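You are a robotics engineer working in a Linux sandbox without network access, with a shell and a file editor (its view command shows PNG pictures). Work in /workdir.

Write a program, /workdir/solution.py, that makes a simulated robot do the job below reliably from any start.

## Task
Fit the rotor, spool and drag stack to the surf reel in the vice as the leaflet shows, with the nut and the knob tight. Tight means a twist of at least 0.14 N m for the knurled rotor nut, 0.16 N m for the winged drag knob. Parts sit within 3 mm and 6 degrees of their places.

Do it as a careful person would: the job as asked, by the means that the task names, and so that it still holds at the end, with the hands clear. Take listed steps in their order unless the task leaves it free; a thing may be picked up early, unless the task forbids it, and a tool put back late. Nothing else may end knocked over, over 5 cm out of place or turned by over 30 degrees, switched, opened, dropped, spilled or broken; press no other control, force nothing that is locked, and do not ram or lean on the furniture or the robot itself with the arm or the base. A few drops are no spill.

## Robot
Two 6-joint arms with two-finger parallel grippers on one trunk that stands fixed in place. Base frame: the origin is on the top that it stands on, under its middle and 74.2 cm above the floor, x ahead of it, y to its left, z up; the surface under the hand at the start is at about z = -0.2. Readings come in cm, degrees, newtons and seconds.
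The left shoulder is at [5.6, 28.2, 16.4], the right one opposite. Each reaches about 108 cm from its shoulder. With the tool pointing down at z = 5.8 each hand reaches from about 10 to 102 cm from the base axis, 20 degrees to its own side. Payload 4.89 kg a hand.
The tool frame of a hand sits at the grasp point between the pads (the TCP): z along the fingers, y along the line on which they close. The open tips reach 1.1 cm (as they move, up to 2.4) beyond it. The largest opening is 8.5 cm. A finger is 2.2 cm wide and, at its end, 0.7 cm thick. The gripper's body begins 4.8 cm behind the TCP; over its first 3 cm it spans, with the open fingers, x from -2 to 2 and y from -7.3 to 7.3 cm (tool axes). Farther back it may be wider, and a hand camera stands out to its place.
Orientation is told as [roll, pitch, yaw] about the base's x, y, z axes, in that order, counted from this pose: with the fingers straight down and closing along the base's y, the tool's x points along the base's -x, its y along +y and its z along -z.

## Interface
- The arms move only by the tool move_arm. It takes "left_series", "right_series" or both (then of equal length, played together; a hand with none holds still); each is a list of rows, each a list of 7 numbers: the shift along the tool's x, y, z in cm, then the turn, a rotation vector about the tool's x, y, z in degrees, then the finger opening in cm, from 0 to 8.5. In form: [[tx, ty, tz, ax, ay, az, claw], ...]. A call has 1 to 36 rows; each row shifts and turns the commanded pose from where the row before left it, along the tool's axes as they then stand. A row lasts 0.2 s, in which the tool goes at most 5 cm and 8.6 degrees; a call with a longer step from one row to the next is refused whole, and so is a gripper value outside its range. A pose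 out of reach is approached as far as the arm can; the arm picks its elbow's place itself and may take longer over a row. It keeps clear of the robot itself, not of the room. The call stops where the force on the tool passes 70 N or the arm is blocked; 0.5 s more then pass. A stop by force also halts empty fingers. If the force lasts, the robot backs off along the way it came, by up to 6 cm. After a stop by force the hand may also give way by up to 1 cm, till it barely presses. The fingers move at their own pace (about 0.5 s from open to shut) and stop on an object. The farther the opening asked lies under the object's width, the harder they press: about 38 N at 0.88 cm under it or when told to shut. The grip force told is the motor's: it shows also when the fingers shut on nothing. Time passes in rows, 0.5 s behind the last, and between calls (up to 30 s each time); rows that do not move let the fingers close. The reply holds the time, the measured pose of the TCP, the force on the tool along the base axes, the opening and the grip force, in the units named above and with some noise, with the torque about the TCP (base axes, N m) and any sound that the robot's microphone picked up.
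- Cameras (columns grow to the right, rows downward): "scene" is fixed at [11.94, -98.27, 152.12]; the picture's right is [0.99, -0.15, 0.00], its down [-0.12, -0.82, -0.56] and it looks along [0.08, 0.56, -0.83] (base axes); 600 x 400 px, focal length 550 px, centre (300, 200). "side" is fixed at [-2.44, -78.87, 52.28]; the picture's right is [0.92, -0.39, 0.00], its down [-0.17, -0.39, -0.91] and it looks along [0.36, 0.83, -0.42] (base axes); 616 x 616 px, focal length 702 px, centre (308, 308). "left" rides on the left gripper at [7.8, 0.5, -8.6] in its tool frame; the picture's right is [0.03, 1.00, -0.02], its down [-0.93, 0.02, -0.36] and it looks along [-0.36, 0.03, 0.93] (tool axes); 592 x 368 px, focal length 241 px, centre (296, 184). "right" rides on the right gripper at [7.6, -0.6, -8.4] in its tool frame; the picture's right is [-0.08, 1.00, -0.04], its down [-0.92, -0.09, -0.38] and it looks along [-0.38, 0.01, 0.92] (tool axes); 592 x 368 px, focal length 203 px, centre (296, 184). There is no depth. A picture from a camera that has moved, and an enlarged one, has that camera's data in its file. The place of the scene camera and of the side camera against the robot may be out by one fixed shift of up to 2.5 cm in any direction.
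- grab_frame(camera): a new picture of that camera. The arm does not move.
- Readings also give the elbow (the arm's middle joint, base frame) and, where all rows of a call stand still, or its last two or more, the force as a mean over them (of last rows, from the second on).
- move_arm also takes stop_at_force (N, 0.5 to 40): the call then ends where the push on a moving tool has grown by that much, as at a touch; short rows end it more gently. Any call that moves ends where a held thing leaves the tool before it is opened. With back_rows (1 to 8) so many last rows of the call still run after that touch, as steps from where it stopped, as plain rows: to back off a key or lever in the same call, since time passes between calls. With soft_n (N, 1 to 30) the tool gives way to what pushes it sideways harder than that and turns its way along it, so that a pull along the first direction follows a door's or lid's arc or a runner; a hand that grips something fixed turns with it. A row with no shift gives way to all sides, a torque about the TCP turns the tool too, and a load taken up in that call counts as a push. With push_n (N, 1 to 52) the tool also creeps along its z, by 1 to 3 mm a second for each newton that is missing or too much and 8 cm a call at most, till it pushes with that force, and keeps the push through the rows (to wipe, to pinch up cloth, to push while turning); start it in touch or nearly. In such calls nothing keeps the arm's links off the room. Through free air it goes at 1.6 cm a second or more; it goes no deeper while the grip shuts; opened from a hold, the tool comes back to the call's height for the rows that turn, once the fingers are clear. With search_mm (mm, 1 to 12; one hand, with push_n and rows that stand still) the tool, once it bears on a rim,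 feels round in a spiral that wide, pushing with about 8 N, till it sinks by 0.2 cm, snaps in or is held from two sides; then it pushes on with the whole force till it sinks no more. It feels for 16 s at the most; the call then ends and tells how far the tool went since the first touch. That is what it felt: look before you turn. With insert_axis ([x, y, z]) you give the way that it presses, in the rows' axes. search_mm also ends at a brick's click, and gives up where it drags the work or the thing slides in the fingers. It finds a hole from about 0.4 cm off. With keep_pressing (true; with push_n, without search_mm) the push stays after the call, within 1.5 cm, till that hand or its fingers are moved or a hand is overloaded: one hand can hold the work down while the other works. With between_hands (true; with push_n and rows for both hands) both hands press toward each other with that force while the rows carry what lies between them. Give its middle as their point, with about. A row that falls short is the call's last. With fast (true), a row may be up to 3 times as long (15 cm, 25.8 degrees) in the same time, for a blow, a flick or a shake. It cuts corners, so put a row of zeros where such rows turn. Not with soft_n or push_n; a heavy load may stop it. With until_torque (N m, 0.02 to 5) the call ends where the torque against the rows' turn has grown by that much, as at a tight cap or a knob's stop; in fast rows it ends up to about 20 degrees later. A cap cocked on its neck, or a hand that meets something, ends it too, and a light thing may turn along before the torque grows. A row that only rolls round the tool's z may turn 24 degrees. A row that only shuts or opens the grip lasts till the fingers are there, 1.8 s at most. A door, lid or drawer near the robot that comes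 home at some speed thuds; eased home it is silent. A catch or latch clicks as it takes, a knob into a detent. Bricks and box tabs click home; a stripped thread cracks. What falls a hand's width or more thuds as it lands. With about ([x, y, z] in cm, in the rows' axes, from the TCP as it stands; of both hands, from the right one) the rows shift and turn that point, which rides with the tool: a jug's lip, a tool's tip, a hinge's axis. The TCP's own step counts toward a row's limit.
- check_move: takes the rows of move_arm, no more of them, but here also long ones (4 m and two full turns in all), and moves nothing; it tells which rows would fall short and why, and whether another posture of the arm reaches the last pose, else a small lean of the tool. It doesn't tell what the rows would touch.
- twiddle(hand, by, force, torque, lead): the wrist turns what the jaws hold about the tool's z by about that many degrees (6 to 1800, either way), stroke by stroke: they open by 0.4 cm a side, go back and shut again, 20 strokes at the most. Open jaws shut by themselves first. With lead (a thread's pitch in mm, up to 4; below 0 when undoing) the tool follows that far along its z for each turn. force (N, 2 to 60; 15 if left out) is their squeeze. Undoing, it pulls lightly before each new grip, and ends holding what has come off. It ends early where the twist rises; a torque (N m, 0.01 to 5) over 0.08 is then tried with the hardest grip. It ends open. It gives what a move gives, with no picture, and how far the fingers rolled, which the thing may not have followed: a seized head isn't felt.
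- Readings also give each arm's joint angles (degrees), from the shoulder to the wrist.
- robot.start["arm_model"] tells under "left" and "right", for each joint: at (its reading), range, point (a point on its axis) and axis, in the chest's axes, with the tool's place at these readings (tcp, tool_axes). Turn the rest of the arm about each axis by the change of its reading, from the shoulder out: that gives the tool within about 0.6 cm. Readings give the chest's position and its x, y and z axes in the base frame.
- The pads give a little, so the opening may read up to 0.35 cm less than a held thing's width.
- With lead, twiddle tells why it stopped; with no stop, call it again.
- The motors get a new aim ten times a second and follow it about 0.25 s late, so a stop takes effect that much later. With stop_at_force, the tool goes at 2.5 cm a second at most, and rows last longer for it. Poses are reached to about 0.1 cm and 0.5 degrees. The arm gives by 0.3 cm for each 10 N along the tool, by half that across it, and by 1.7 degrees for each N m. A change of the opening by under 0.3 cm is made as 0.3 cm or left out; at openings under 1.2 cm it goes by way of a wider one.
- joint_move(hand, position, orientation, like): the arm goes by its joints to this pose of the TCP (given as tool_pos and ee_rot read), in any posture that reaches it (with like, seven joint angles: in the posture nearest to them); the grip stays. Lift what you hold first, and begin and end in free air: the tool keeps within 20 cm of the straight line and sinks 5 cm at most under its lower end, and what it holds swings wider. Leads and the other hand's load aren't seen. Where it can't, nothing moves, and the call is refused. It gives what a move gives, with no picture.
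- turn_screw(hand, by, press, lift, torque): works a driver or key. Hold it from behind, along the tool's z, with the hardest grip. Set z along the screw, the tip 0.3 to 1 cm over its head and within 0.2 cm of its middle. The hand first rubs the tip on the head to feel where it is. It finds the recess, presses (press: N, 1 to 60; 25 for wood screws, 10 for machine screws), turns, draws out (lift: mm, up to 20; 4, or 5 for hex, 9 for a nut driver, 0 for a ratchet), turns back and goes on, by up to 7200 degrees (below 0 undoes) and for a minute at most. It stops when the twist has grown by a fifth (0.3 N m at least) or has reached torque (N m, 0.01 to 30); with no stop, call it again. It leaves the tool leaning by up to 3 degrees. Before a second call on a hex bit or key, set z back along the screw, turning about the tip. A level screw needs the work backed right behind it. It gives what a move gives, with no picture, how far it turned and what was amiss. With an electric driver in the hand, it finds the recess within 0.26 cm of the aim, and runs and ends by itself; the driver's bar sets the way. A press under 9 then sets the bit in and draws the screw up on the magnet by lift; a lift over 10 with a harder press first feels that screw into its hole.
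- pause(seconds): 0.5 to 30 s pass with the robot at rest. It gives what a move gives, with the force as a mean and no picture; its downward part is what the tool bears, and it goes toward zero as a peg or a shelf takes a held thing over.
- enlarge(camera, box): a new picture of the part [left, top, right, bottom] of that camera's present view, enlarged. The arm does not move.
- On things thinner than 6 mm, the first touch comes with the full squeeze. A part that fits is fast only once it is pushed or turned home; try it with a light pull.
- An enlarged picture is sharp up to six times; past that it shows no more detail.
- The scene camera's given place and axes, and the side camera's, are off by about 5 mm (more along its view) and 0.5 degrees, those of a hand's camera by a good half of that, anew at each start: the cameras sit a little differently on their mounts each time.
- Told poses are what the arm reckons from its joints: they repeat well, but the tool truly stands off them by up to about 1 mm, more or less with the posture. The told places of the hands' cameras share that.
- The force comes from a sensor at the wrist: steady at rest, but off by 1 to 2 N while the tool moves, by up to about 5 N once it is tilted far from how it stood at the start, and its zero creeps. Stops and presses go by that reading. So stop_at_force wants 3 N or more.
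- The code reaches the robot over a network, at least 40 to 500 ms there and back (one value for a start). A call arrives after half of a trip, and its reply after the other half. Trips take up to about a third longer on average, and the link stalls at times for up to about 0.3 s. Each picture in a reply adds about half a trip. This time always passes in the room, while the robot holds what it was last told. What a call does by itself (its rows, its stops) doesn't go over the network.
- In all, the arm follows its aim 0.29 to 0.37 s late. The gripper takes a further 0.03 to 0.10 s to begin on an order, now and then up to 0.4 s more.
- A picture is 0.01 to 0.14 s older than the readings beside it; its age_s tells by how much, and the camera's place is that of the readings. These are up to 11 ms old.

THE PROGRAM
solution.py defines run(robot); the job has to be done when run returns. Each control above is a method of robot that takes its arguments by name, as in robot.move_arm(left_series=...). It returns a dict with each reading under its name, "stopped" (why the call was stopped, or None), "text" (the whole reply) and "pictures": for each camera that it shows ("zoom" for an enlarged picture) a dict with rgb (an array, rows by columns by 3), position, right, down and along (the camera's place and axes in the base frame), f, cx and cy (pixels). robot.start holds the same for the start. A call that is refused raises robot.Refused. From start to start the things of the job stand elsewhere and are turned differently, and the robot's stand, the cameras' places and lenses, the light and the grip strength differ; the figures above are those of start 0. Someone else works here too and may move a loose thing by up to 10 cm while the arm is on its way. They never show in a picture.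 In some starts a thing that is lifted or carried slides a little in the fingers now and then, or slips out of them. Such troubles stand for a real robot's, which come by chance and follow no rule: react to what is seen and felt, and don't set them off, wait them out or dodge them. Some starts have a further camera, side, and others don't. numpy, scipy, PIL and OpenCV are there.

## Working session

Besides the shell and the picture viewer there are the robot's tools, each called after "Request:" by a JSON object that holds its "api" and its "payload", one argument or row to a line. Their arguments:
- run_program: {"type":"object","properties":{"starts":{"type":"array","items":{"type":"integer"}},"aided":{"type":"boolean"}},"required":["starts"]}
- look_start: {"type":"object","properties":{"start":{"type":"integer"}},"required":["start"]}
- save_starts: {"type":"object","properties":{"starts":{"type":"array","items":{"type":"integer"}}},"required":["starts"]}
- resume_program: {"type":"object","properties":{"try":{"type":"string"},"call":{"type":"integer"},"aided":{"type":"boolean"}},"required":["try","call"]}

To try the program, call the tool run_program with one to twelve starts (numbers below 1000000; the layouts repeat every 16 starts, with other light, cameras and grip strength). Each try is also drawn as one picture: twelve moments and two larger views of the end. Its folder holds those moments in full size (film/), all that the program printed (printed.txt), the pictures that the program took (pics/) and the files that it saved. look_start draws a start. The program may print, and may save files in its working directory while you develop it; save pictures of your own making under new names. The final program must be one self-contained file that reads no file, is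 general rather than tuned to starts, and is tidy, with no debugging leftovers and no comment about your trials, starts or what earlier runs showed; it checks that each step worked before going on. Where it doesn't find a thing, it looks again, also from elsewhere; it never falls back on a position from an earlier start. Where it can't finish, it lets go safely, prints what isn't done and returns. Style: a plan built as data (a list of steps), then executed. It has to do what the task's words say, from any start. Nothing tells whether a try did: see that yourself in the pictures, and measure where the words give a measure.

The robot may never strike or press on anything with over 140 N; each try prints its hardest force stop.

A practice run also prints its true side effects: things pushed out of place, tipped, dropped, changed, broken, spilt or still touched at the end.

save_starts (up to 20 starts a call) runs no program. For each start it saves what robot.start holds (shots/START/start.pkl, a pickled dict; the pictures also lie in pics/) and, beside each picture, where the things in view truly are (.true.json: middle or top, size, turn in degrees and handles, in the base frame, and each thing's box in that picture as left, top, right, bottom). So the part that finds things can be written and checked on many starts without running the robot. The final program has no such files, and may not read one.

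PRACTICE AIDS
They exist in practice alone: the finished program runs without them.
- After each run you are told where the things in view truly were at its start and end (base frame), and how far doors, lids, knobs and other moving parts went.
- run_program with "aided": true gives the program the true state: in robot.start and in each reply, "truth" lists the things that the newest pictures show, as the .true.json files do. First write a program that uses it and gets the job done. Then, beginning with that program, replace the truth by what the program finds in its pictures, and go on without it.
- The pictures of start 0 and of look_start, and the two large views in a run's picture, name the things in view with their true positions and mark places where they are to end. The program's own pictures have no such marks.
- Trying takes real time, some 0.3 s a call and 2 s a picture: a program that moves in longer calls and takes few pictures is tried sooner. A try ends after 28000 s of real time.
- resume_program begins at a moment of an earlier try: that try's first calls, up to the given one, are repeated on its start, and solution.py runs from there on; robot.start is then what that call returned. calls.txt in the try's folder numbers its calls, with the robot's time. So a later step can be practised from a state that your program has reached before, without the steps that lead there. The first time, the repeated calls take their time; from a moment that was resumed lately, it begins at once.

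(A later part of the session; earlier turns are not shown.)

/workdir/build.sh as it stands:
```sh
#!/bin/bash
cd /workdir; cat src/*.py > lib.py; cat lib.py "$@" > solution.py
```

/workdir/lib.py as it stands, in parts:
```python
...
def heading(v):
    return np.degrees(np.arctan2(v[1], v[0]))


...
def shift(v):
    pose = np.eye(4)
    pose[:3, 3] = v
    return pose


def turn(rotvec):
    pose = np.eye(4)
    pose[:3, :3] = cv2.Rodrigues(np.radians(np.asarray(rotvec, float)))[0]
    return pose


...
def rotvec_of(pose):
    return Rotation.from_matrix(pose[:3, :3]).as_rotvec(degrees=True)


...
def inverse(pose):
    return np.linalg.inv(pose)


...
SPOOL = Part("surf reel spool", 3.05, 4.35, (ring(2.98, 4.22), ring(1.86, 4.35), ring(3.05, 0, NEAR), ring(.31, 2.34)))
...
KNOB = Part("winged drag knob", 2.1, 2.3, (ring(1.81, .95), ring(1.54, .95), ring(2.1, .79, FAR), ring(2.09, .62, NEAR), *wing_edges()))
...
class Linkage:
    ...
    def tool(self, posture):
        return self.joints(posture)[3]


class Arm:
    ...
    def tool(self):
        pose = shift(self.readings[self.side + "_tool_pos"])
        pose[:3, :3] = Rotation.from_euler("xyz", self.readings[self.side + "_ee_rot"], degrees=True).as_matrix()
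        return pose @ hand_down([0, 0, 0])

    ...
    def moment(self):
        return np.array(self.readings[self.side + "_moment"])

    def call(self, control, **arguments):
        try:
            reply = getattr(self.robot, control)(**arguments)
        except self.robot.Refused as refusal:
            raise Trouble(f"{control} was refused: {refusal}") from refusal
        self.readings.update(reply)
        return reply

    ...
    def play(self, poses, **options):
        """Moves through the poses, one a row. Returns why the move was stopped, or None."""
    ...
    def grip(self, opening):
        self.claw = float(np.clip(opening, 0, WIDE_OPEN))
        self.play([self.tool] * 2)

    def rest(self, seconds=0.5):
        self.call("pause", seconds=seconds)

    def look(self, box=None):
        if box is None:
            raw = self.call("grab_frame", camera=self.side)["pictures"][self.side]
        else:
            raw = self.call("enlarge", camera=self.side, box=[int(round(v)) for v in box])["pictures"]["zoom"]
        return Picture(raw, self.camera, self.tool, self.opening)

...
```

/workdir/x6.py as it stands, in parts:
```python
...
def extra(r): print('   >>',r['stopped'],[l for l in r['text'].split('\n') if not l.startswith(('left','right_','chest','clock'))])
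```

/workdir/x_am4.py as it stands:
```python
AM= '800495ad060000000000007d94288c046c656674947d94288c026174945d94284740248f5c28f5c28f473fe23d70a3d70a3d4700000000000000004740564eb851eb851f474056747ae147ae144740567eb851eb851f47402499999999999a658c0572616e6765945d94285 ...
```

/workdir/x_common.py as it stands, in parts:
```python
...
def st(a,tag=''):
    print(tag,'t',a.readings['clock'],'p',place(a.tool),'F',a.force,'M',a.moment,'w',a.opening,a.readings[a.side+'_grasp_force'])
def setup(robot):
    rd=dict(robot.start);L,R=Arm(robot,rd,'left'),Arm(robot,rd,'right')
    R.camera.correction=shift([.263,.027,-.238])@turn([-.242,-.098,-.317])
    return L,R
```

```bash
cd /workdir && cat src/e_arm.py x_common.py x6.py x7.py x8.py x_am4.py
```

```text
# ---------------------------------------------------------------- the arms

WIDE_OPEN = 8.5


def finger_reach(opening):
    """How far the fingertips stand beyond the TCP; they swing forward on an arc as they shut."""
    return np.sqrt(5.71 ** 2 - ((opening - 1.27) / 2) ** 2) - 3.27


class Linkage:
    """An arm's kinematics in its elbow-up posture.

    A posture is (swing, shoulder, elbow, pitch of the wrist, side lean of the tool, roll of the tool).
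    """

    def __init__(self, start, side):
        model = start["arm_model"][side]
        points = np.array(model["point"])
        self.shoulder = start["chest position"] + points[0] @ np.array(start["chest axes"])
        self.inward = -np.sign(self.shoulder[1])
        self.offset = abs((points[5] - points[0]) @ model["axis"][1])
        self.upper = norm(np.cross(points[3] - points[1], model["axis"][1]))
        self.fore = norm(points[4] - points[3])
        self.wrist = abs((points[6] - points[5]) @ model["axis"][5])
        self.hand = abs((model["tcp"] - points[5]) @ model["axis"][6])
        self.elbow_limit, self.roll_limit = model["range"][3][1], model["range"][6][1]

    def _axes(self, swing):
        return level(swing), level(swing + 90)

    def posture(self, tool):
        """The posture for a tool pose, or None if the arm cannot take it with room to spare."""
        centre = place(tool) - self.hand * tool[:3, 2] - self.shoulder
        if norm(centre[:2]) < self.offset + 1:
            return None
        swing = heading(centre) - self.inward * np.degrees(np.arcsin(self.offset / norm(centre[:2])))
        ahead, left = self._axes(swing)
        link = unit(np.cross(tool[:3, 2], left))
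        out, up = (centre - self.wrist * link) @ np.c_[ahead, Z]
        cosine = (out ** 2 + up ** 2 - self.upper ** 2 - self.fore ** 2) / (2 * self.upper * self.fore)
        elbow = np.arccos(np.clip(cosine, -1, 1))
        if not 12 < np.degrees(elbow) < self.elbow_limit - 1:
            return None
        shoulder = np.arctan2(out, up) - np.arctan2(self.fore * np.sin(elbow), self.upper + self.fore * np.cos(elbow))
        pitch = np.arctan2(-link[2], link @ ahead)
        roll = np.arctan2(tool[:3, 1] @ link, -tool[:3, 0] @ link)
        return np.r_[swing, np.degrees([shoulder, elbow, pitch, np.arcsin(tool[:3, 2] @ left), roll])]

    def joints(self, posture):
        """The places of elbow and wrist in the arm's plane, the step to the upper arm's plane, and the tool."""
        ahead, left = self._axes(posture[0])
        shoulder, fore = np.radians([posture[1], posture[1] + posture[2]])
        elbow = self.shoulder + self.upper * (np.sin(shoulder) * ahead + np.cos(shoulder) * Z)
        wrist = elbow + self.fore * (np.sin(fore) * ahead + np.cos(fore) * Z)
        step = self.inward * self.offset * left
        tool = (shift(wrist + step) @ turn(Z * posture[0]) @ turn(Y * posture[3]) @ shift(X * self.wrist)
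                @ turn(X * posture[4]) @ hand_down(-Z * self.hand, -posture[5]))
        return elbow, wrist, step, tool

    def tool(self, posture):
        return self.joints(posture)[3]


class Arm:
    """One arm with its gripper and camera. All moves are reckoned from the measured pose."""

    def __init__(self, robot, readings, side):
        self.robot, self.readings, self.side = robot, readings, side
        self.linkage = Linkage(robot.start, side)
        self.camera = Camera()
        self.claw = min(self.opening, WIDE_OPEN)
        self.lens = Picture(robot.start["pictures"][side], self.camera, self.tool, self.opening)

    @property
    def tool(self):
        pose = shift(self.readings[self.side + "_tool_pos"])
        pose[:3, :3] = Rotation.from_euler("xyz", self.readings[self.side + "_ee_rot"], degrees=True).as_matrix()
        return pose @ hand_down([0, 0, 0])

    @property
    def opening(self):
        return self.readings[self.side + "_grip_width"]

    @property
    def force(self):
        return np.array(self.readings[self.side + "_force"])

    @property
    def moment(self):
        return np.array(self.readings[self.side + "_moment"])

    def call(self, control, **arguments):
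        try:
            reply = getattr(self.robot, control)(**arguments)
        except self.robot.Refused as refusal:
            raise Trouble(f"{control} was refused: {refusal}") from refusal
        self.readings.update(reply)
        return reply

    def rows(self, poses):
        steps = [inverse(a) @ b for a, b in itertools.pairwise([self.tool, *poses])]
        return [[*map(float, place(step)), *map(float, rotvec_of(step)), float(self.claw)] for step in steps]

    def play(self, poses, **options):
        """Moves through the poses, one a row. Returns why the move was stopped, or None."""
        rows = self.rows(poses)
        for first in range(0, len(rows), 36):
            stopped = self.call("move_arm", **{self.side + "_series": rows[first:first + 36]}, **options)["stopped"]
            if stopped:
                return stopped
        return None

    def line(self, goal, pace, spin=7.0):
        """Poses on the straight way to the goal, at most a pace apart."""
        start = self.tool
        way, twist = place(goal) - place(start), rotvec_of(inverse(start) @ goal)
        count = int(max(1, np.ceil(norm(way) / pace), np.ceil(norm(twist) / spin)))
        return [shift(way * t) @ start @ turn(twist * t) for t in np.arange(1, count + 1) / count]

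    def follow(self, poses, **options):
        """Moves through free air, comes to rest and checks that the hand has arrived."""
        stopped = self.play([*poses, poses[-1]], **options)
        miss = inverse(self.tool) @ poses[-1]
        if stopped or norm(place(miss)) > 0.8 or norm(rotvec_of(miss)) > 3:
            raise Trouble(f"the {self.side} hand did not get there: {stopped or 'it fell short'}")

    def glide(self, goal, pace=3.0):
        self.follow(self.line(goal, pace))

    def settle(self, goal):
        """Takes out the small error that a longer move leaves."""
        for _ in range(3):
            miss = inverse(self.tool) @ goal
            if norm(place(miss)) < 0.025 and norm(rotvec_of(miss)) < 0.25:
                return
            self.glide(goal, 1.5)

    def feel(self, goal, force, pace=0.15):
        """Moves slowly towards the goal. Tells whether it met this force on the way."""
        return self.play(self.line(goal, pace), stop_at_force=force) is not None

    def grip(self, opening):
        self.claw = float(np.clip(opening, 0, WIDE_OPEN))
        self.play([self.tool] * 2)

    def rest(self, seconds=0.5):
        self.call("pause", seconds=seconds)

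    def look(self, box=None):
        if box is None:
            raw = self.call("grab_frame", camera=self.side)["pictures"][self.side]
        else:
            raw = self.call("enlarge", camera=self.side, box=[int(round(v)) for v in box])["pictures"]["zoom"]
        return Picture(raw, self.camera, self.tool, self.opening)

    def look_at(self, point, radius):
        """An enlarged picture of the ball with this radius round the point."""
        as_at_start = carry(self.lens.tool @ inverse(self.tool), point)
        distance = norm(as_at_start - place(self.lens.pose))
        size = self.lens.size
        half = size * np.clip(radius * self.lens.f / distance / size[1], 1 / 12, 1 / 2)
        middle = np.clip(self.lens.project(as_at_start), half, size - half)
        return self.look([*(middle - half), *(middle + half)])


import pickle
def hop(a,goal,z=22):
    t=a.tool
    if t[2,3]<z: a.glide(shift(Z*(z-t[2,3]))@t,4)
    q0=a.linkage.posture(a.tool);q1=a.linkage.posture(shift(Z*max(0,z-goal[2,3]))@goal)
    T=[a.linkage.tool(q0+(q1-q0)*s) for s in np.linspace(0,1,41)]
    n=int(np.ceil(40*max(max(norm(place(u)-place(v))/4.3,norm(rotvec_of(inverse(u)@v))/7.5) for u,v in zip(T,T[1:]))))
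    a.follow([a.linkage.tool(q0+(q1-q0)*s) for s in np.linspace(0,1,n+1)[1:]])
    if goal[2,3]<z:a.glide(goal,3)
def st(a,tag=''):
    print(tag,'t',a.readings['clock'],'p',place(a.tool),'F',a.force,'M',a.moment,'w',a.opening,a.readings[a.side+'_grasp_force'])
def setup(robot):
    rd=dict(robot.start);L,R=Arm(robot,rd,'left'),Arm(robot,rd,'right')
    R.camera.correction=shift([.263,.027,-.238])@turn([-.242,-.098,-.317])
    return L,R
TIP=np.array([29.69,-5.23,16.28]);LOG=[]
def grasp_pose(width,tipz,yaw,tilt=0,at=(0,0)):
    return shift([*at,tipz+1.1*abs(np.sin(np.radians(tilt)))])@hand_down([0,0,0],yaw)@turn(Y*tilt)@shift(-Z*finger_reach(width))
def fetch(a,part,C,yaws,width,tipz,yaw,tilt=0,pyaw=0,at=(0,0),h=8):
    V=[];a.claw=8.5
    for i,y in enumerate(yaws):
        g=hand_down(C+Z*(h+part.height),y)
        hop(a,g) if i==0 else a.glide(g)
        V.append(a.look_at(C+Z*part.height/2,part.radius*1.3+.5+(2.3 if part is ROTOR else 0)))
    G=[shift(C)@turn(level(b)*k)@turn(Z*pyaw) for k,b in [(0,0)]+[(12,b) for b in range(0,360,60)]]
    pose,sup=locate(part,G,V);print('==',part.name,(place(pose)-C).round(2),tilt_of(pose).round(1),heading(pose[:3,0]).round(1),sup.round(2))
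    if tilt_of(pose)<3:pose=shift(place(pose))@turn(Z*heading(pose[:3,0])*(part in (ROTOR,KNOB)))
    g=grasp_pose(width,tipz,yaw,tilt,at);T=pose@g
    a.claw=width+1.0
    a.glide(T@shift(-Z*7));a.glide(T@shift(-Z*1.5));a.settle(T@shift(-Z*1.5));a.feel(T,5,.3) and print('TOUCH');a.grip(0);a.rest();st(a,'gripped')
    if a.opening<.3:
        a.grip(6);a.glide(a.tool@shift(-Z*15));a.look()
        t=[t for t in a.readings['truth'] if t['name']==part.name][0]
        return fetch(a,part,np.r_[t['centre'][:2],t['foot_top_z'][0]],yaws,width,tipz,yaw,tilt,pyaw,at,h)
    held=inverse(a.tool)@pose
    a.glide(pose@shift(Z*1.5)@g,.5);a.glide(a.tool@shift(-Z*6))
    return held
def inhand(a,part,held):
    e=a.tool@held;v=a.look_at(carry(e,Z*part.height/2),part.radius*1.3+.5+(2.3 if part is ROTOR else 0));LOG.append((part.name,vars(v)|{'camera':None},e))
    pose,sup=locate(part,[e],[v]);h=inverse(a.tool)@pose
    print('inhand d',(place(h)-place(held)).round(3),'axis',np.degrees(h[:2,2]-held[:2,2]).round(1),sup.round(2))
    return h
def put(a,part,held,yaw,depth,force=5,release=True,up=5):
    top=shift(TIP+Z*.6)@turn(Z*yaw)@inverse(held)
    hop(a,top,max(22,top[2,3]+1));a.settle(top);inhand(a,part,held)
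    hit=a.feel(shift(-Z*(depth+.6))@top,force,.25);a.rest();st(a,f'hit {hit} foot {(place(a.tool@held)-TIP).round(2)}')
    if release:
        a.grip(a.opening+.8);a.glide(shift(Z*(TIP[2]+up-a.tool[2,3]))@a.tool)
        v=a.look_at(TIP-Z*min(depth,6),max(2.5,part.radius*1.6));LOG.append((part.name,vars(v)|{'camera':None},None))
        print([(t['centre'],t['foot_top_z'],t['tilt'],t['yaw']) for t in a.readings['truth'] if t['name']==part.name])

def extra(r): print('   >>',r['stopped'],[l for l in r['text'].split('\n') if not l.startswith(('left','right_','chest','clock'))])
def run(robot):
    T={t['name']:np.r_[t['centre'][:2],t['foot_top_z'][0]] for t in robot.start['truth']}
    L,a=setup(robot)
    L.glide(hand_down([50,27,45]))
    try:
        h=fetch(a,BEARING,T[BEARING.name],(-20,37),2.2,.3,37);put(a,BEARING,h,0,7.3)
        h=fetch(a,CLUTCH,T[CLUTCH.name],(140,90),2.75,.5,140);put(a,CLUTCH,h,-60,8)
        h=fetch(a,HOOD,T[HOOD.name],(50,0),3.8,.8,0);put(a,HOOD,h,0,8)
        h=fetch(a,ROTOR,np.array([42.5,-16.1,.1]),(70,16),.8,4.0,0,pyaw=16,at=(0,-3.9),h=10);h=inhand(a,ROTOR,h);put(a,ROTOR,h,-2,8)
        h=fetch(a,NUT,T[NUT.name],(-10,-60),2.2,.4,-60);put(a,NUT,h,60,5,release=False)
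        for i in range(3):
            r=a.call('twiddle',hand='right',by=1080,force=15,torque=0.25,lead=1);extra(r);st(a,'tw');a.look()
            print([(t['centre'],t['foot_top_z'],t['tilt'],t['yaw']) for t in a.readings['truth'] if t['name'] in(NUT.name,ROTOR.name)])
    finally: pickle.dump(LOG,open('log.pkl','wb'))
def run(robot):
    T={'click wheel':[45.3,.2,-.3],'surf reel spool':[30.3,-33.8,.5]};T={k:np.array(v) for k,v in T.items()}
    import copy
    robot.start['arm_model']=pickle.loads(bytes.fromhex(AM))
    robot.start['pictures']={s:robot.grab_frame(camera=s)['pictures'][s] for s in('left','right')}
    if 'left_tool_pos' not in robot.start: robot.start.update({k:v for k,v in robot.pause(seconds=.5).items() if k!='pictures'})
    L,a=setup(robot)
    a.glide(a.tool@shift(-Z*8))
    try:
        h=fetch(a,CLICK,T[CLICK.name],(-30,-80),2.15,.2,-90,tilt=-15,h=12);put(a,CLICK,h,90,5)
        h=fetch(a,SPOOL,T[SPOOL.name],(50,0),6,3.7,0);put(a,SPOOL,h,60,6)
        for part,C in ((CARBON,[24,14.6]),(STEEL,[24.4,27.9]),(CARBON,[31,14.3]),(BRONZE,[24.2,21.3]),(CARBON,[31.2,21.1]),(PLATE,[31.4,27.9])):
            h=fetch(a,part,np.r_[C,1.33],(-10,45),3.3,-.2,45,h=7);put(a,part,h,0,3)
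        h=fetch(a,KNOB,np.array([21.9,.7,-.3]),(-20,31),.94,1.4,0,pyaw=31);put(a,KNOB,h,120,2,release=False)
    finally: pickle.dump(LOG,open('log.pkl','wb'))
AM= '800495ad060000000000007d94288c046c656674947d94288c026174945d94284740248f5c28f5c28f473fe23d70a3d70a3d4700000000000000004740564eb851eb851f474056747ae147ae144740567eb851eb851f47402499999999999a658c0572616e6765945d94285d942847c065400000000000474065400000000000655d942847c057c0000000000047405c000000000000655d9428470000000000000000470000000000000000655d9428474000000000000000474064800000000000655d942847c050800000000000474071100000000000655d942847c065400000000000474065400000000000655d942847c065e00000000000474065e0000000000065658c05706f696e74945d94285d9428474018000000000000474045000000000000470000000000000000655d942847400c51eb851eb85247403c6b851eb851ec470000000000000000655d942847400c51eb851eb85247403c6b851eb851ec470000000000000000655d942847401928f5c28f5c294740449eb851eb851f474045400000000000655d94284740466e147ae147ae4740411eb851eb851f47404551eb851eb852655d94284740454b851eb851ec474035bd70a3d70a3d47404551eb851eb852655d942847404a3851eb851eb8474033f5c28f5c28f647404051eb851eb85265658c0461786973945d94285d942847000000000000000047000000000000000047bff0000000000000655d9428473fc6d916872b020c473fef7c1bda5119ce470000000000000000655d9428470000000000000000470000000000000000470000000000000000655d9428473fc6d916872b020c473fef7c1bda5119ce470000000000000000655d942847bfc6d916872b020c47bfef7c1bda5119ce470000000000000000655d9428473fef7c1bda5119ce47bfc6d916872b020c473f3a36e2eb1c432d655d942847bf33a92a30553261473f3a36e2eb1c432d473ff000000000000065658c06736c69646573945d942889898989898989658c03746370945d942847404a3851eb851eb8474033f3333333333347403270a3d70a3d71658c09746f6f6c5f61786573945d94285d942847bff000000000000047bf3a36e2eb1c432d47bf33a92a30553261655d942847bf3a36e2eb1c432d473ff000000000000047bf3a36e2eb1c432d655d9428473f33a92a3055326147bf3a36e2eb1c432d47bff00000000000006565758c057269676874947d942868035d9428474028a3d70a3d70a447400770a3d70a3d71470000000000000000474054133333333333474054d47ae147ae144740567f5c28f5c28f474028851eb851eb856568055d94285d942847c065400000000000474065400000000000655d942847c057c0000000000047405c000000000000655d9428470000000000000000470000000000000000655d9428474000000000000000474064800000000000655d942847c050800000000000474071100000000000655d942847c065400000000000474065400000000000655d942847c065e0000000000047406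5e000000000006565680e5d94285d942847401800000000000047c045000000000000470000000000000000655d94284740087ae147ae147b47c03c851eb851eb85470000000000000000655d94284740087ae147ae147b47c03c851eb851eb85470000000000000000655d942847401fe147ae147ae147c0446ccccccccccd47404539999999999a655d942847404700000000000047c04046666666666647404788f5c28f5c29655d9428474045a51eb851eb8547c03423d70a3d70a447404788f5c28f5c29655d942847404a8a3d70a3d70a47c0320000000000004740428b851eb851ec656568175d94285d9428470000000000000000470000000000000000473ff0000000000000655d942847bfcb4d6a161e4f76473fef4395810624dd470000000000000000655d9428470000000000000000470000000000000000470000000000000000655d942847bfcb4d6a161e4f76473fef4395810624dd470000000000000000655d9428473fcb4d6a161e4f7647bfef4395810624dd470000000000000000655d942847bfef4395810624dd47bfcb4d6a161e4f7647bf5d7dbf487fcb92655d9428473f5bda5119ce075f473f40624dd2f1a9fc47bff0000000000000656568205d9428898989898989896568225d942847404a8ccccccccccd47c032000000000000474036e3d70a3d70a46568245d94285d942847bff000000000000047bf4d7dbf487fcb9247bf5bda5119ce075f655d942847bf4d7dbf487fcb92473ff0000000000000473f40624dd2f1a9fc655d9428473f5bda5119ce075f473f40624dd2f1a9fc47bff0000000000000656575752e'
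```

View /workdir/start0/pics/000_scene.png

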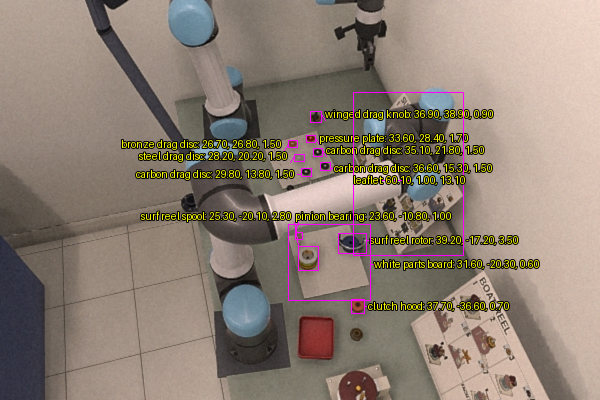

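View /workdir/start0/pics/000_right.png

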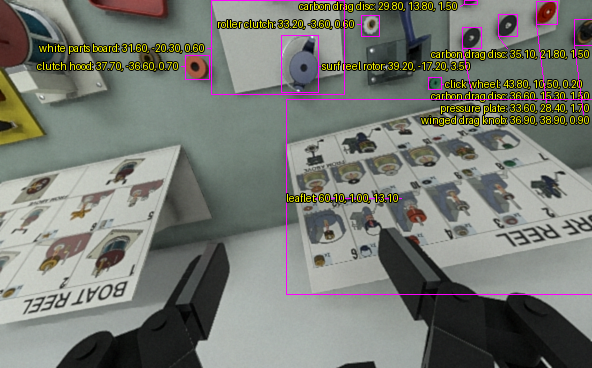

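```bash
cd /workdir && head -c 5000 runs/013_start4/printed.txt; ls runs/013_start4; cat v1.py dbg.py tru.py mont.py ortho.py
```

```text
== click wheel [ 0.01 -0.03  0.08] 0.3 6.6 1.0
gripped t 391.5 p [45.28  0.83  2.66] F [0.1 0.4 1.1] M [-0.02  0.03 -0.01] w 2.21 30.8
inhand d [-0.053 -0.027  0.076] axis [-0.4  1. ] 0.98
hit True foot [ 0.02  0.02 -3.72] t 410.7 p [29.07 -5.25 15.44] F [ 0.1 -0.6  1.6] M [0.07 0.03 0.06] w 2.21 31.5
[([29.7, -5.2, 12.9], [12.5, 13.3], 0, -92.0)]
== surf reel spool [ 0.    0.05 -0.02] 0.2 -5.6 0.89
gripped t 433.2 p [ 30.3  -33.74   6.2 ] F [0.8 0.8 3.1] M [-0.02  0.08  0.02] w 5.87 30.8
inhand d [ 0.043  0.01  -0.075] axis [0.6 0.2] 0.85
hit True foot [ 0.05 -0.02 -5.12] t 452.7 p [29.73 -5.21 16.88] F [0.5 0.6 0.9] M [-0.04  0.07  0.01] w 5.87 30.9
[([29.7, -5.2, 13.3], [11.1, 15.5], 0, 157.0)]
== carbon drag disc [-0.02 -0.05  0.05] 0.1 -0.3 0.99
gripped t 476.1 p [24.04 14.56  3.58] F [ 0.5 -0.4  0.3] M [0.04 0.09 0.  ] w 3.27 30.2
inhand d [-0.086 -0.013  0.082] axis [ 0.6 -0.1] 0.92
hit True foot [-0.01 -0.02 -0.6 ] t 490.8 p [29.74 -5.25 17.88] F [0.7 0.  0.7] M [0.   0.09 0.03] w 3.27 30.5
[([29.7, -5.2, 13.8], [13.7, 13.9], 0, 78.0), ([31.2, 21.1, 1.4], [1.3, 1.5], 0, -91.0), ([31.0, 14.3, 1.4], [1.3, 1.5], 0, 85.0)]
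== steel drag disc [0.07 0.03 0.01] 1.1 -5.4 0.95
gripped t 514.0 p [24.48 27.92  3.48] F [0.2 0.1 0.7] M [-0.02  0.06  0.03] w 3.23 30.3
inhand d [ 1.3    0.137 -1.744] axis [-2.6  1.8] 0.63
hit True foot [ 0.02 -0.01 -0.51] t 529.9 p [29.72 -5.24 17.91] F [ 0.8 -0.2  1.1] M [0.   0.12 0.03] w 3.23 30.5
[([29.7, -5.3, 13.9], [13.9, 14.0], 0, 82.0)]
== carbon drag disc [0.04 0.01 0.06] 0.1 -21.3 0.99
gripped t 552.8 p [31.1  14.31  3.53] F [ 0.2 -0.2  0.6] M [0.   0.05 0.02] w 3.27 31.3
inhand d [-0.038 -0.04   0.063] axis [0.2 0.6] 0.93
hit True foot [ 0.01 -0.   -0.54] t 567.7 p [29.76 -5.21 17.88] F [ 0.3 -0.5  1.4] M [0.04 0.06 0.01] w 3.27 31.1
[([29.7, -5.2, 13.8], [13.7, 13.8], 0, 78.0), ([31.2, 21.1, 1.4], [1.3, 1.5], 0, -91.0), ([29.7, -5.2, 14.1], [14.0, 14.2], 0, 83.0)]
== bronze drag disc [ 0.02 -0.05  0.03] 0.5 -17.0 0.95
gripped t 590.7 p [24.26 21.28  3.5 ] F [0.1 0.1 0.5] M [-0.03  0.05  0.01] w 3.27 30.8
inhand d [-0.068 -0.006  0.083] axis [ 1.4 -0.1] 0.91
hit True foot [-0.02  0.05 -0.2 ] t 605.7 p [29.7  -5.16 18.22] F [ 0.3 -0.7 -0.6] M [0.02 0.03 0.01] w 3.27 30.9
[([29.7, -5.3, 14.2], [14.2, 14.3], 0, -93.0)]
== carbon drag disc [ 0.02 -0.02  0.07] 0.2 0.0 1.0
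gripped t 628.6 p [31.21 21.07  3.56] F [0.7 0.  1. ] M [-0.02  0.11  0.  ] w 3.27 30.6
inhand d [-0.079 -0.009  0.094] axis [ 0.5 -0. ] 0.94
hit True foot [-0.01 -0.03 -0.57] t 643.7 p [29.67 -5.27 17.87] F [ 0.3 -0.4  0.6] M [0.04 0.05 0.02] w 3.27 30.9
[([29.7, -5.2, 13.8], [13.7, 13.8], 0, 78.0), ([29.7, -5.3, 14.4], [14.3, 14.5], 0, -91.0), ([29.7, -5.2, 14.1], [14.0, 14.1], 0, 83.0)]
== pressure plate [ 0.03 -0.03  0.03] 0.4 -4.6 0.91
gripped t 667.0 p [31.42 27.88  3.58] F [ 0.5 -0.4  0.3] M [0.05 0.08 0.01] w 3.27 30.4
inhand d [ 2.011  0.212 -2.512] axis [-4.2  2. ] 0.47
hit True foot [-0.    0.03 -0.22] t 682.3 p [29.68 -5.2  18.28] F [ 0.8 -0.6  0.1] M [0.07 0.12 0.  ] w 3.27 30.7
[([29.7, -5.2, 14.8], [14.5, 15.1], 0, -79.0)]
== winged drag knob [-0.03 -0.02  0.08] 0.7 31.4 0.81
gripped t 705.9 p [21.9   0.69  3.59] F [ 0.9 -0.3  0.6] M [0.04 0.14 0.03] w 0.99 30.7
inhand d [-0.024  0.007  0.072] axis [0.9 0.4] 0.74
hit True foot [ 0.01 -0.03 -0.46] t 721.9 p [29.71 -5.22 19.63] F [ 0.7 -0.8  0.3] M [0.15 0.1  0.02] w 0.99 31.1
calls.txt
film
film.png
log.pkl
pics
printed.txt
solution.py
from dbg import *
import sys
PARTS={p.name:p for p in vars(lib).values() if isinstance(p,Part)}
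ims=[]
for n,d,e in pickle.load(open(sys.argv[1]+'/log.pkl','rb')):
    v=revive(d)
    if e is None: ims.append(v.rgb);continue
    pose,s=locate(PARTS[n],[e],[v]);ims.append(draw(PARTS[n],pose,v))
mont([ims[int(i)] for i in sys.argv[2:]] or ims,3,w=480)
from lib import *
import lib,pickle,time
from mont import mont
CAM=Camera(shift([.263,.027,-.238])@turn([-.242,-.098,-.317]))
def revive(d,cam=CAM):
    p=Picture.__new__(Picture);p.__dict__.update(d);p.camera=cam;return p
def draw(part,pose,p):
    im=p.rgb.copy()
    for u in p.project(carry(pose,outline(part,pose,p)[0])):
        cv2.circle(im,tuple(np.round((u-.5)*8).astype(int)),8,(255,0,255),-1,cv2.LINE_AA,3)
    return im
def closeups():
    D={}
    for n,c,z,(p,R),t in pickle.load(open('runs/008_start4/pics.pkl','rb'))[:12]:
        D.setdefault(n,[t]).append(Picture(z,CAM,frame(*R.T,p),8.5))
    for n,d,t in pickle.load(open('runs/009_start4/pics.pkl','rb')):
        D.setdefault(n,[t]).append(revive(d))
    for n,c,z,(p,R) in pickle.load(open('runs/006_start4/pics.pkl','rb'))[:3]:
        D.setdefault('carbon drag disc',[dict(centre=[31,14.3],foot_top_z=[1.3])]).append(Picture(z,CAM,frame(*R.T,p),8.5))
    return D
import json,glob,sys,pickle
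def truth(s):
    out={}
    for f in sorted(glob.glob(f'shots/{s}/pics/*.true.json')):
        for t in json.load(open(f))['things']:
            out[(t['name'],tuple(t['centre']))]=t
    return list(out.values())
if __name__=='__main__':
  for s in sys.argv[1:]:
    st=pickle.load(open(f'shots/{s}/start.pkl','rb'))
    print('==',s,st['left_tool_pos'],st['right_tool_pos'],st['chest position'],[(k,v['f']) for k,v in st['pictures'].items()])
    for t in sorted(truth(s),key=lambda t:t['name']):
        print('  ',t['name'],t['centre'],t['size'],t['yaw'],t['tilt'],t['foot_top_z'], {k:v for k,v in t.items() if k not in ('name','centre','size','yaw','tilt','foot_top_z','box')} or '')
import sys
from PIL import Image
def mont(files,cols,out='m.png',w=None):
    ims=[Image.open(f).convert('RGB') if isinstance(f,str) else Image.fromarray(f) for f in files]
    if w: ims=[i.resize((w,int(i.height*w/i.width)),Image.LANCZOS) for i in ims]
    W=max(i.width for i in ims);H=max(i.height for i in ims)
    rows=(len(ims)+cols-1)//cols
    M=Image.new('RGB',(W*cols,H*rows))
    for k,i in enumerate(ims): M.paste(i,(W*(k%cols),H*(k//cols)))
    M.save(out)
if __name__=='__main__':
    mont(sys.argv[3:],int(sys.argv[1]),w=int(sys.argv[2]) or None)
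import numpy as np,pickle,cv2,sys
from base import proj
from mont import mont
def ortho(c,z=-0.3,x=(-30,110),y=(-70,110),s=3):
    X,Y=np.meshgrid(np.arange(x[1],x[0],-1/s),np.arange(y[1],y[0],-1/s),indexing='ij')
    P=np.stack([X,Y,X*0+z],-1);u=proj(c,P).astype(np.float32)
    u[((P-c['position'])@c['along'])<1]=-9
    o=cv2.remap(c['rgb'],u[...,0]-.5,u[...,1]-.5,cv2.INTER_LINEAR)
    for v in range(-60,111,20):
        cv2.line(o,(int((y[1]-v)*s),0),(int((y[1]-v)*s),2000),(255,255,0) if v==0 else (255,0,0),1)
        cv2.line(o,(0,int((x[1]-v)*s)),(2000,int((x[1]-v)*s)),(255,255,0) if v==0 else (255,0,0),1)
    return o
if __name__=='__main__':
    ims=[]
    for a in sys.argv[1:]:
        s,cam=a.split(':');ims.append(ortho(pickle.load(open(f'shots/{s}/start.pkl','rb'))['pictures'][cam]))
    mont(ims,3)
```

```bash
cd /workdir && tail -5 runs/013_start4/calls.txt && cat > x9.py <<'EOF'
def run(robot):
    robot.start['arm_model']=pickle.loads(bytes.fromhex(AM))
    robot.start['pictures']={s:robot.grab_frame(camera=s)['pictures'][s] for s in('left','right')}
    if 'left_tool_pos' not in robot.start: robot.start.update({k:v for k,v in robot.pause(seconds=.5).items() if k!='pictures'})
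    L,a=setup(robot)
    def tr():
        a.look();print([(t['centre'],t['foot_top_z'],t['tilt'],t['yaw']) for t in a.readings['truth'] if t['name'] in (KNOB.name,SPOOL.name)])
    tr()
    a.claw=0
    for i in range(24):
        T=a.tool
        s=a.play([T@shift(Z*.05*k/12)@turn(Z*15*k) for k in range(1,13)],until_torque=.12)
        st(a,f'{i} {s} turned {rotvec_of(inverse(T)@a.tool).round(0)}')
        if i%4==0: tr()
        if s: break
        a.grip(4.8);T=a.tool
        a.play([T@turn(-Z*22.5*k) for k in range(1,9)]);a.grip(0)
    a.rest();st(a,'rest');tr()
    for k in range(25):
        T=a.tool
        r=a.call('move_arm',right_series=[[0,0,0,0,0,2,0]]*2+[[0]*7]*3);st(a,f'more {heading(a.tool[:3,0]):.1f}');extra(r)
        if abs(a.moment[2])>1.5:break
    tr()
EOF
./build.sh x_common.py x6.py x_am4.py x9.py
```

```text
388 717.6 s move_arm
389 718.8 s move_arm
390 718.8 s enlarge
391 720.8 s move_arm
392 721.9 s pause
```

Request:
{"api": "resume_program", "payload": {
  "try": "013_start4",
  "call": 252,
  "aided": true
}}

```text
start 4: the program ran to its end; ended at 586 s after 37 calls; force stops 0; side effects: none; picture: runs/014_start4/film.png
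truly, at the start (base frame, cm): pinion bearing middle [25.7, -15.7, 0.9], turned 153.0 degrees; roller clutch middle [15.1, -2.7, 0.5], turned -168.0 degrees; clutch hood middle [47.2, -26.9, 0.6], turned 70.0 degrees; surf reel rotor middle [43.7, -15.7, 2.9], turned -74.0 degrees; click wheel middle [45.3, 0.2, 0.1], turned 178.0 degrees; surf reel spool middle [30.3, -33.8, 2.7], turned 97.0 degrees; carbon drag disc middle [24.0, 14.6, 1.4], turned 74.0 degrees; steel drag disc middle [24.4, 27.9, 1.4], turned 81.0 degrees; carbon drag disc middle [31.2, 21.1, 1.4], turned -91.0 degrees; bronze drag disc middle [24.2, 21.3, 1.4], turned -93.0 degrees; carbon drag disc middle [31.0, 14.3, 1.4], turned 85.0 degrees; pressure plate middle [31.4, 27.9, 1.6], turned -82.0 degrees; knurled rotor nut middle [44.8, 5.8, 0.4], turned -128.0 degrees; winged drag knob middle [21.9, 0.7, 0.9], turned 31.0 degrees; leaflet middle [59.6, 2.8, 13.0], turned -92.0 degrees; white parts board middle [24.5, 21.3, 0.7], turned -92.0 degrees
truly, at the end (base frame, cm): surf reel rotor middle [30.4, -5.5, 11.9], turned -106.0 degrees; surf reel spool middle [29.7, -5.3, 13.3], turned 156.0 degrees; carbon drag disc middle [29.7, -5.2, 13.8], turned 78.0 degrees; steel drag disc middle [29.7, -5.2, 13.9], turned -99.0 degrees; carbon drag disc middle [31.2, 21.1, 1.4], turned -91.0 degrees; bronze drag disc middle [24.2, 21.3, 1.4], turned -93.0 degrees; carbon drag disc middle [31.0, 14.3, 1.4], turned 85.0 degrees; pressure plate middle [31.4, 27.9, 1.6], turned -82.0 degrees; winged drag knob middle [21.9, 0.7, 0.9], turned 31.0 degrees; white parts board middle [30.7, -25.5, 0.5], turned -96.0 degrees; leaflet middle [59.6, 2.8, 13.0], turned -92.0 degrees; white parts board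 middle [24.5, 21.3, 0.7], turned -92.0 degrees; red scrap tray middle [25.5, -45.4, 0.8], turned -106.0 degrees
30.0, -210.0]"]
more 175.9 t 562.4 p [29.73 -5.25 17.86] F [ 0.6 -0.7  0.5] M [0.08 0.07 0.14] w 0.59 31.0
   >> None ["right joints allow a turn about the tool's z of: [130.0, -210.0]"]
more 171.9 t 564.2 p [29.73 -5.25 17.86] F [ 0.5 -0.2  0.7] M [-0.01  0.08  0.1 ] w 0.59 31.0
   >> None ["right joints allow a turn about the tool's z of: [120.0, -220.0]"]
more 167.9 t 566.0 p [29.73 -5.25 17.86] F [ 0.5 -0.5  0.4] M [0.05 0.1  0.1 ] w 0.59 30.4
   >> None ["right joints allow a turn about the tool's z of: [120.0, -220.0]"]
more 164.1 t 567.8 p [29.73 -5.25 17.86] F [ 0.7 -0.4  0.4] M [0.03 0.09 0.12] w 0.56 30.2
   >> None ["right joints allow a turn about the tool's z of: [120.0, -230.0]"]
more 159.9 t 569.5 p [29.73 -5.26 17.86] F [ 0.1 -0.7  0.3] M [0.08 0.04 0.18] w 0.59 30.9
   >> None ["right joints allow a turn about the tool's z of: [110.0, -230.0]"]
more 155.8 t 571.3 p [29.72 -5.26 17.86] F [-0.1  0.1  0.5] M [-0.02  0.02  0.16] w 0.59 31.1
   >> None ["right joints allow a turn about the tool's z of: [110.0, -230.0]"]
more 152.1 t 573.1 p [29.72 -5.26 17.86] F [ 0.7 -0.5  0.2] M [0.05 0.1  0.15] w 0.59 30.8
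   >> None ["right joints allow a turn about the tool's z of: [100.0, -240.0]"]
more 148.0 t 574.9 p [29.7  -5.26 17.86] F [0.2 0.  0.1] M [-0.03  0.08  0.14] w 0.59 30.6
   >> None ["right joints allow a turn about the tool's z of: [100.0, -240.0]"]
more 144.2 t 576.6 p [29.71 -5.25 17.86] F [ 1.2 -0.7  0.5] M [0.1  0.18 0.15] w 0.59 30.9
   >> None ["right joints allow a turn about the tool's z of: [100.0, -250.0]"]
more 139.9 t 578.4 p [29.7  -5.25 17.86] F [0.3 0.  0.2] M [-0.02  0.06  0.12] w 0.59 30.6
   >> None ["right joints allow a turn about the tool's z of: [90.0, -250.0]"]
more 135.9 t 580.2 p [29.7  -5.25 17.86] F [0.8 0.  0.2] M [-0.01  0.12  0.12] w 0.59 31.1
   >> None ["right joints allow a turn about the tool's z of: [90.0, -250.0]"]
more 132.1 t 582.0 p [29.7  -5.25 17.86] F [ 0.8 -0.4  0.2] M [0.05 0.11 0.16] w 0.56 30.7
   >> None ["right joints allow a turn about the tool's z of: [80.0, -260.0]"]
more 128.1 t 583.8 p [29.69 -5.24 17.86] F [ 0.5 -0.3  0.4] M [0.03 0.04 0.2 ] w 0.59 30.9
   >> None ["right joints allow a turn about the tool's z of: [80.0, -260.0]"]
more 123.9 t 585.5 p [29.69 -5.24 17.86] F [ 0.3 -0.3  0.8] M [0.05 0.07 0.15] w 0.59 30.4
   >> None ["right joints allow a turn about the tool's z of: [80.0, -270.0]"]
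[([29.7, -5.3, 13.3], [11.1, 15.5], 0, 156.0), ([21.9, 0.7, 0.9], [-0.3, 2.0], 0, 31.0)]
```

Request:
{"api": "resume_program", "payload": {
  "try": "013_start4",
  "call": 392,
  "aided": true
}}

```text
start 4: the program ran to its end; ended at 861 s after 66 calls; force stops 0; side effects: dg knob is still touched; picture: runs/015_start4/film.png
truly, at the start (base frame, cm): pinion bearing middle [25.7, -15.7, 0.9], turned 153.0 degrees; roller clutch middle [15.1, -2.7, 0.5], turned -168.0 degrees; clutch hood middle [47.2, -26.9, 0.6], turned 70.0 degrees; surf reel rotor middle [43.7, -15.7, 2.9], turned -74.0 degrees; click wheel middle [45.3, 0.2, 0.1], turned 178.0 degrees; surf reel spool middle [30.3, -33.8, 2.7], turned 97.0 degrees; carbon drag disc middle [24.0, 14.6, 1.4], turned 74.0 degrees; steel drag disc middle [24.4, 27.9, 1.4], turned 81.0 degrees; carbon drag disc middle [31.2, 21.1, 1.4], turned -91.0 degrees; bronze drag disc middle [24.2, 21.3, 1.4], turned -93.0 degrees; carbon drag disc middle [31.0, 14.3, 1.4], turned 85.0 degrees; pressure plate middle [31.4, 27.9, 1.6], turned -82.0 degrees; knurled rotor nut middle [44.8, 5.8, 0.4], turned -128.0 degrees; winged drag knob middle [21.9, 0.7, 0.9], turned 31.0 degrees; leaflet middle [59.6, 2.8, 13.0], turned -92.0 degrees; white parts board middle [24.5, 21.3, 0.7], turned -92.0 degrees
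truly, at the end (base frame, cm): surf reel rotor middle [30.4, -5.5, 11.9], turned -106.0 degrees; surf reel spool middle [29.7, -5.2, 13.3], turned 157.0 degrees; steel drag disc middle [29.7, -5.2, 13.9], turned 82.0 degrees; carbon drag disc middle [29.7, -5.3, 14.4], turned -91.0 degrees; bronze drag disc middle [29.7, -5.3, 14.2], turned -93.0 degrees; carbon drag disc middle [29.7, -5.2, 14.1], turned 83.0 degrees; pressure plate middle [29.7, -5.2, 14.8], turned -79.0 degrees; winged drag knob middle [29.7, -5.2, 16.3], turned 119.0 degrees; white parts board middle [30.7, -25.5, 0.5], turned -96.0 degrees; leaflet middle [59.6, 2.8, 13.0], turned -92.0 degrees; white parts board middle [24.5, 21.3, 0.7], turned -92.0 degrees; red scrap tray middle [25.5, -45.4, 0.8], turned -106.0 degrees
: the torque grew by the amount asked; the commanded pose is now the measured one turned [  0.   0. 166.] t 837.8 p [29.73 -5.25 19.6 ] F [ 1.2 -0.2  0.9] M [ 0.03  0.16 -0.21] w 0.99 31.0
rest t 838.9 p [29.73 -5.25 19.6 ] F [ 1.  -0.4  0.4] M [ 0.03  0.17 -0.2 ] w 0.99 30.9
[([29.7, -5.2, 13.3], [11.1, 15.5], 0, 157.0), ([29.7, -5.2, 16.3], [15.1, 17.4], 0, 134.0)]
more 130.9 t 840.8 p [29.73 -5.25 19.6 ] F [ 0.7 -1.4  0.1] M [0.2  0.09 0.21] w 0.99 30.6
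   >> None ["right joints allow a turn about the tool's z of: [80.0, -260.0]"]
more 126.8 t 842.5 p [29.73 -5.25 19.6 ] F [ 0.9 -0.8  0.1] M [0.07 0.12 0.25] w 0.99 30.5
   >> None ["right joints allow a turn about the tool's z of: [80.0, -260.0]"]
more 122.9 t 844.3 p [29.73 -5.25 19.59] F [ 1.1 -1.3 -0.1] M [0.15 0.13 0.3 ] w 0.99 31.0
   >> None ["right joints allow a turn about the tool's z of: [70.0, -270.0]"]
more 119.1 t 846.1 p [29.73 -5.26 19.59] F [ 0.6 -1.2 -0.3] M [0.13 0.08 0.37] w 0.99 31.2
   >> None ["right joints allow a turn about the tool's z of: [70.0, -270.0]"]
more 115.7 t 847.9 p [29.72 -5.24 19.59] F [ 1.5 -0.6  0.1] M [0.11 0.19 0.8 ] w 1.16 31.1
   >> None ["right joints allow a turn about the tool's z of: [70.0, -280.0]"]
more 111.9 t 849.7 p [29.71 -5.22 19.59] F [ 0.6 -1.1 -0.5] M [0.14 0.07 0.87] w 1.29 31.1
   >> None ["right joints allow a turn about the tool's z of: [60.0, -280.0]"]
more 107.9 t 851.5 p [29.68 -5.19 19.59] F [ 1.4 -0.6  0.4] M [0.09 0.14 0.94] w 1.49 31.0
   >> None ["right joints allow a turn about the tool's z of: [60.0, -280.0]"]
more 104.0 t 853.2 p [29.69 -5.22 19.59] F [ 1.2 -2.2  0.4] M [0.15 0.09 1.01] w 1.65 30.7
   >> None ["right joints allow a turn about the tool's z of: [50.0, -290.0]"]
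more 100.2 t 855.0 p [29.68 -5.21 19.58] F [-1.7  2.6 -0.3] M [0.18 0.01 1.08] w 1.82 30.7
   >> None ["right joints allow a turn about the tool's z of: [50.0, -290.0]"]
more 96.5 t 856.8 p [29.7  -5.22 19.58] F [ 1.6 -1.1  0.4] M [0.08 0.15 1.25] w 2.01 30.2
   >> None ["right joints allow a turn about the tool's z of: [50.0, -300.0]"]
more 92.9 t 858.6 p [29.68 -5.18 19.57] F [ 0.7 -0.7 -0.3] M [0.15 0.07 1.4 ] w 2.15 30.9
   >> None ["right joints allow a turn about the tool's z of: [40.0, -300.0]"]
more 89.2 t 860.4 p [29.7  -5.23 19.56] F [ 0.9 -1.3 -0.1] M [0.08 0.11 1.58] w 2.41 30.8
   >> None ["right joints allow a turn about the tool's z of: [40.0, -300.0]"]
[([29.7, -5.2, 13.3], [11.1, 15.5], 0, 157.0), ([29.7, -5.2, 16.3], [15.1, 17.4], 0, 119.0)]
```

```bash
cd /workdir && head -22 runs/015_start4/printed.txt | cut -c1-250
```

```text
[([29.7, -5.2, 13.3], [11.1, 15.5], 0, 157.0), ([29.7, -5.2, 16.9], [15.7, 18.0], 0, 120.0)]
0 None turned [ -0.   0. 180.] t 726.4 p [29.74 -5.28 19.57] F [ 0.9 -0.1 -3.1] M [0.03 0.08 0.05] w 0.99 30.4
[([29.7, -5.2, 13.3], [11.1, 15.5], 0, 157.0), ([29.7, -5.2, 16.8], [15.7, 18.0], 0, -60.0)]
1 None turned [  -0.    1. -180.] t 736.4 p [29.69 -5.23 19.54] F [ 1.   0.2 -1.9] M [-0.04 -0.06  0.01] w 0.99 31.0
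2 None turned [  0.  -0. 180.] t 747.1 p [29.72 -5.28 19.58] F [-0.1 -0.2  0.4] M [-0.06 -0.13  0.05] w 0.99 30.9
3 None turned [  0.  -1. 180.] t 756.0 p [29.7  -5.22 19.62] F [ 1.  -0.6 -0.3] M [0.09 0.1  0.03] w 0.99 30.2
4 None turned [  -0.    1. -180.] t 766.7 p [29.68 -5.24 19.53] F [ 0.9 -0.7  0.6] M [0.08 0.12 0.02] w 0.99 30.6
[([29.7, -5.2, 13.3], [11.1, 15.5], 0, 157.0), ([29.7, -5.2, 16.6], [15.5, 17.8], 0, -60.0)]
5 None turned [  -0.    0. -180.] t 778.0 p [29.7  -5.25 19.57] F [1.3 0.1 0. ] M [0.06 0.1  0.03] w 0.99 30.8
6 None turned [  -0.    0. -180.] t 788.5 p [29.71 -5.26 19.61] F [ 0.  -0.9 -0.2] M [0.12 0.03 0.04] w 0.99 30.9
7 None turned [  0.  -0. 180.] t 799.0 p [29.7  -5.24 19.63] F [ 0.6 -0.8 -0.4] M [0.12 0.1  0.04] w 0.99 30.7
8 None turned [  1.  -0. 180.] t 810.1 p [29.7  -5.25 19.56] F [ 0.4 -0.6 -0.3] M [0.06 0.08 0.02] w 0.99 30.8
[([29.7, -5.2, 13.3], [11.1, 15.5], 0, 157.0), ([29.7, -5.2, 16.4], [15.3, 17.6], 0, -60.0)]
9 None turned [ -0.  -1. 180.] t 820.1 p [29.7  -5.24 19.56] F [ 1.3 -0.2  0.2] M [0.02 0.2  0.04] w 0.99 30.8
10 None turned [ -0.  -0. 180.] t 828.7 p [29.74 -5.26 19.59] F [ 0.5 -0.8  0.2] M [0.09 0.09 0.03] w 0.99 31.1
11 stopped in row 12 (right hand): the torque grew by the amount asked; the commanded pose is now the measured one turned [  0.   0. 166.] t 837.8 p [29.73 -5.25 19.6 ] F [ 1.2 -0.2  0.9] M [ 0.03  0.16 -0.21] w 0.99 31.0
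rest t 838.9 p [29.73 -5.25 19.6 ] F [ 1.  -0.4  0.4] M [ 0.03  0.17 -0.2 ] w 0.99 30.9
[([29.7, -5.2, 13.3], [11.1, 15.5], 0, 157.0), ([29.7, -5.2, 16.3], [15.1, 17.4], 0, 134.0)]
more 130.9 t 840.8 p [29.73 -5.25 19.6 ] F [ 0.7 -1.4  0.1] M [0.2  0.09 0.21] w 0.99 30.6
   >> None ["right joints allow a turn about the tool's z of: [80.0, -260.0]"]
more 126.8 t 842.5 p [29.73 -5.25 19.6 ] F [ 0.9 -0.8  0.1] M [0.07 0.12 0.25] w 0.99 30.5
   >> None ["right joints allow a turn about the tool's z of: [80.0, -260.0]"]
```

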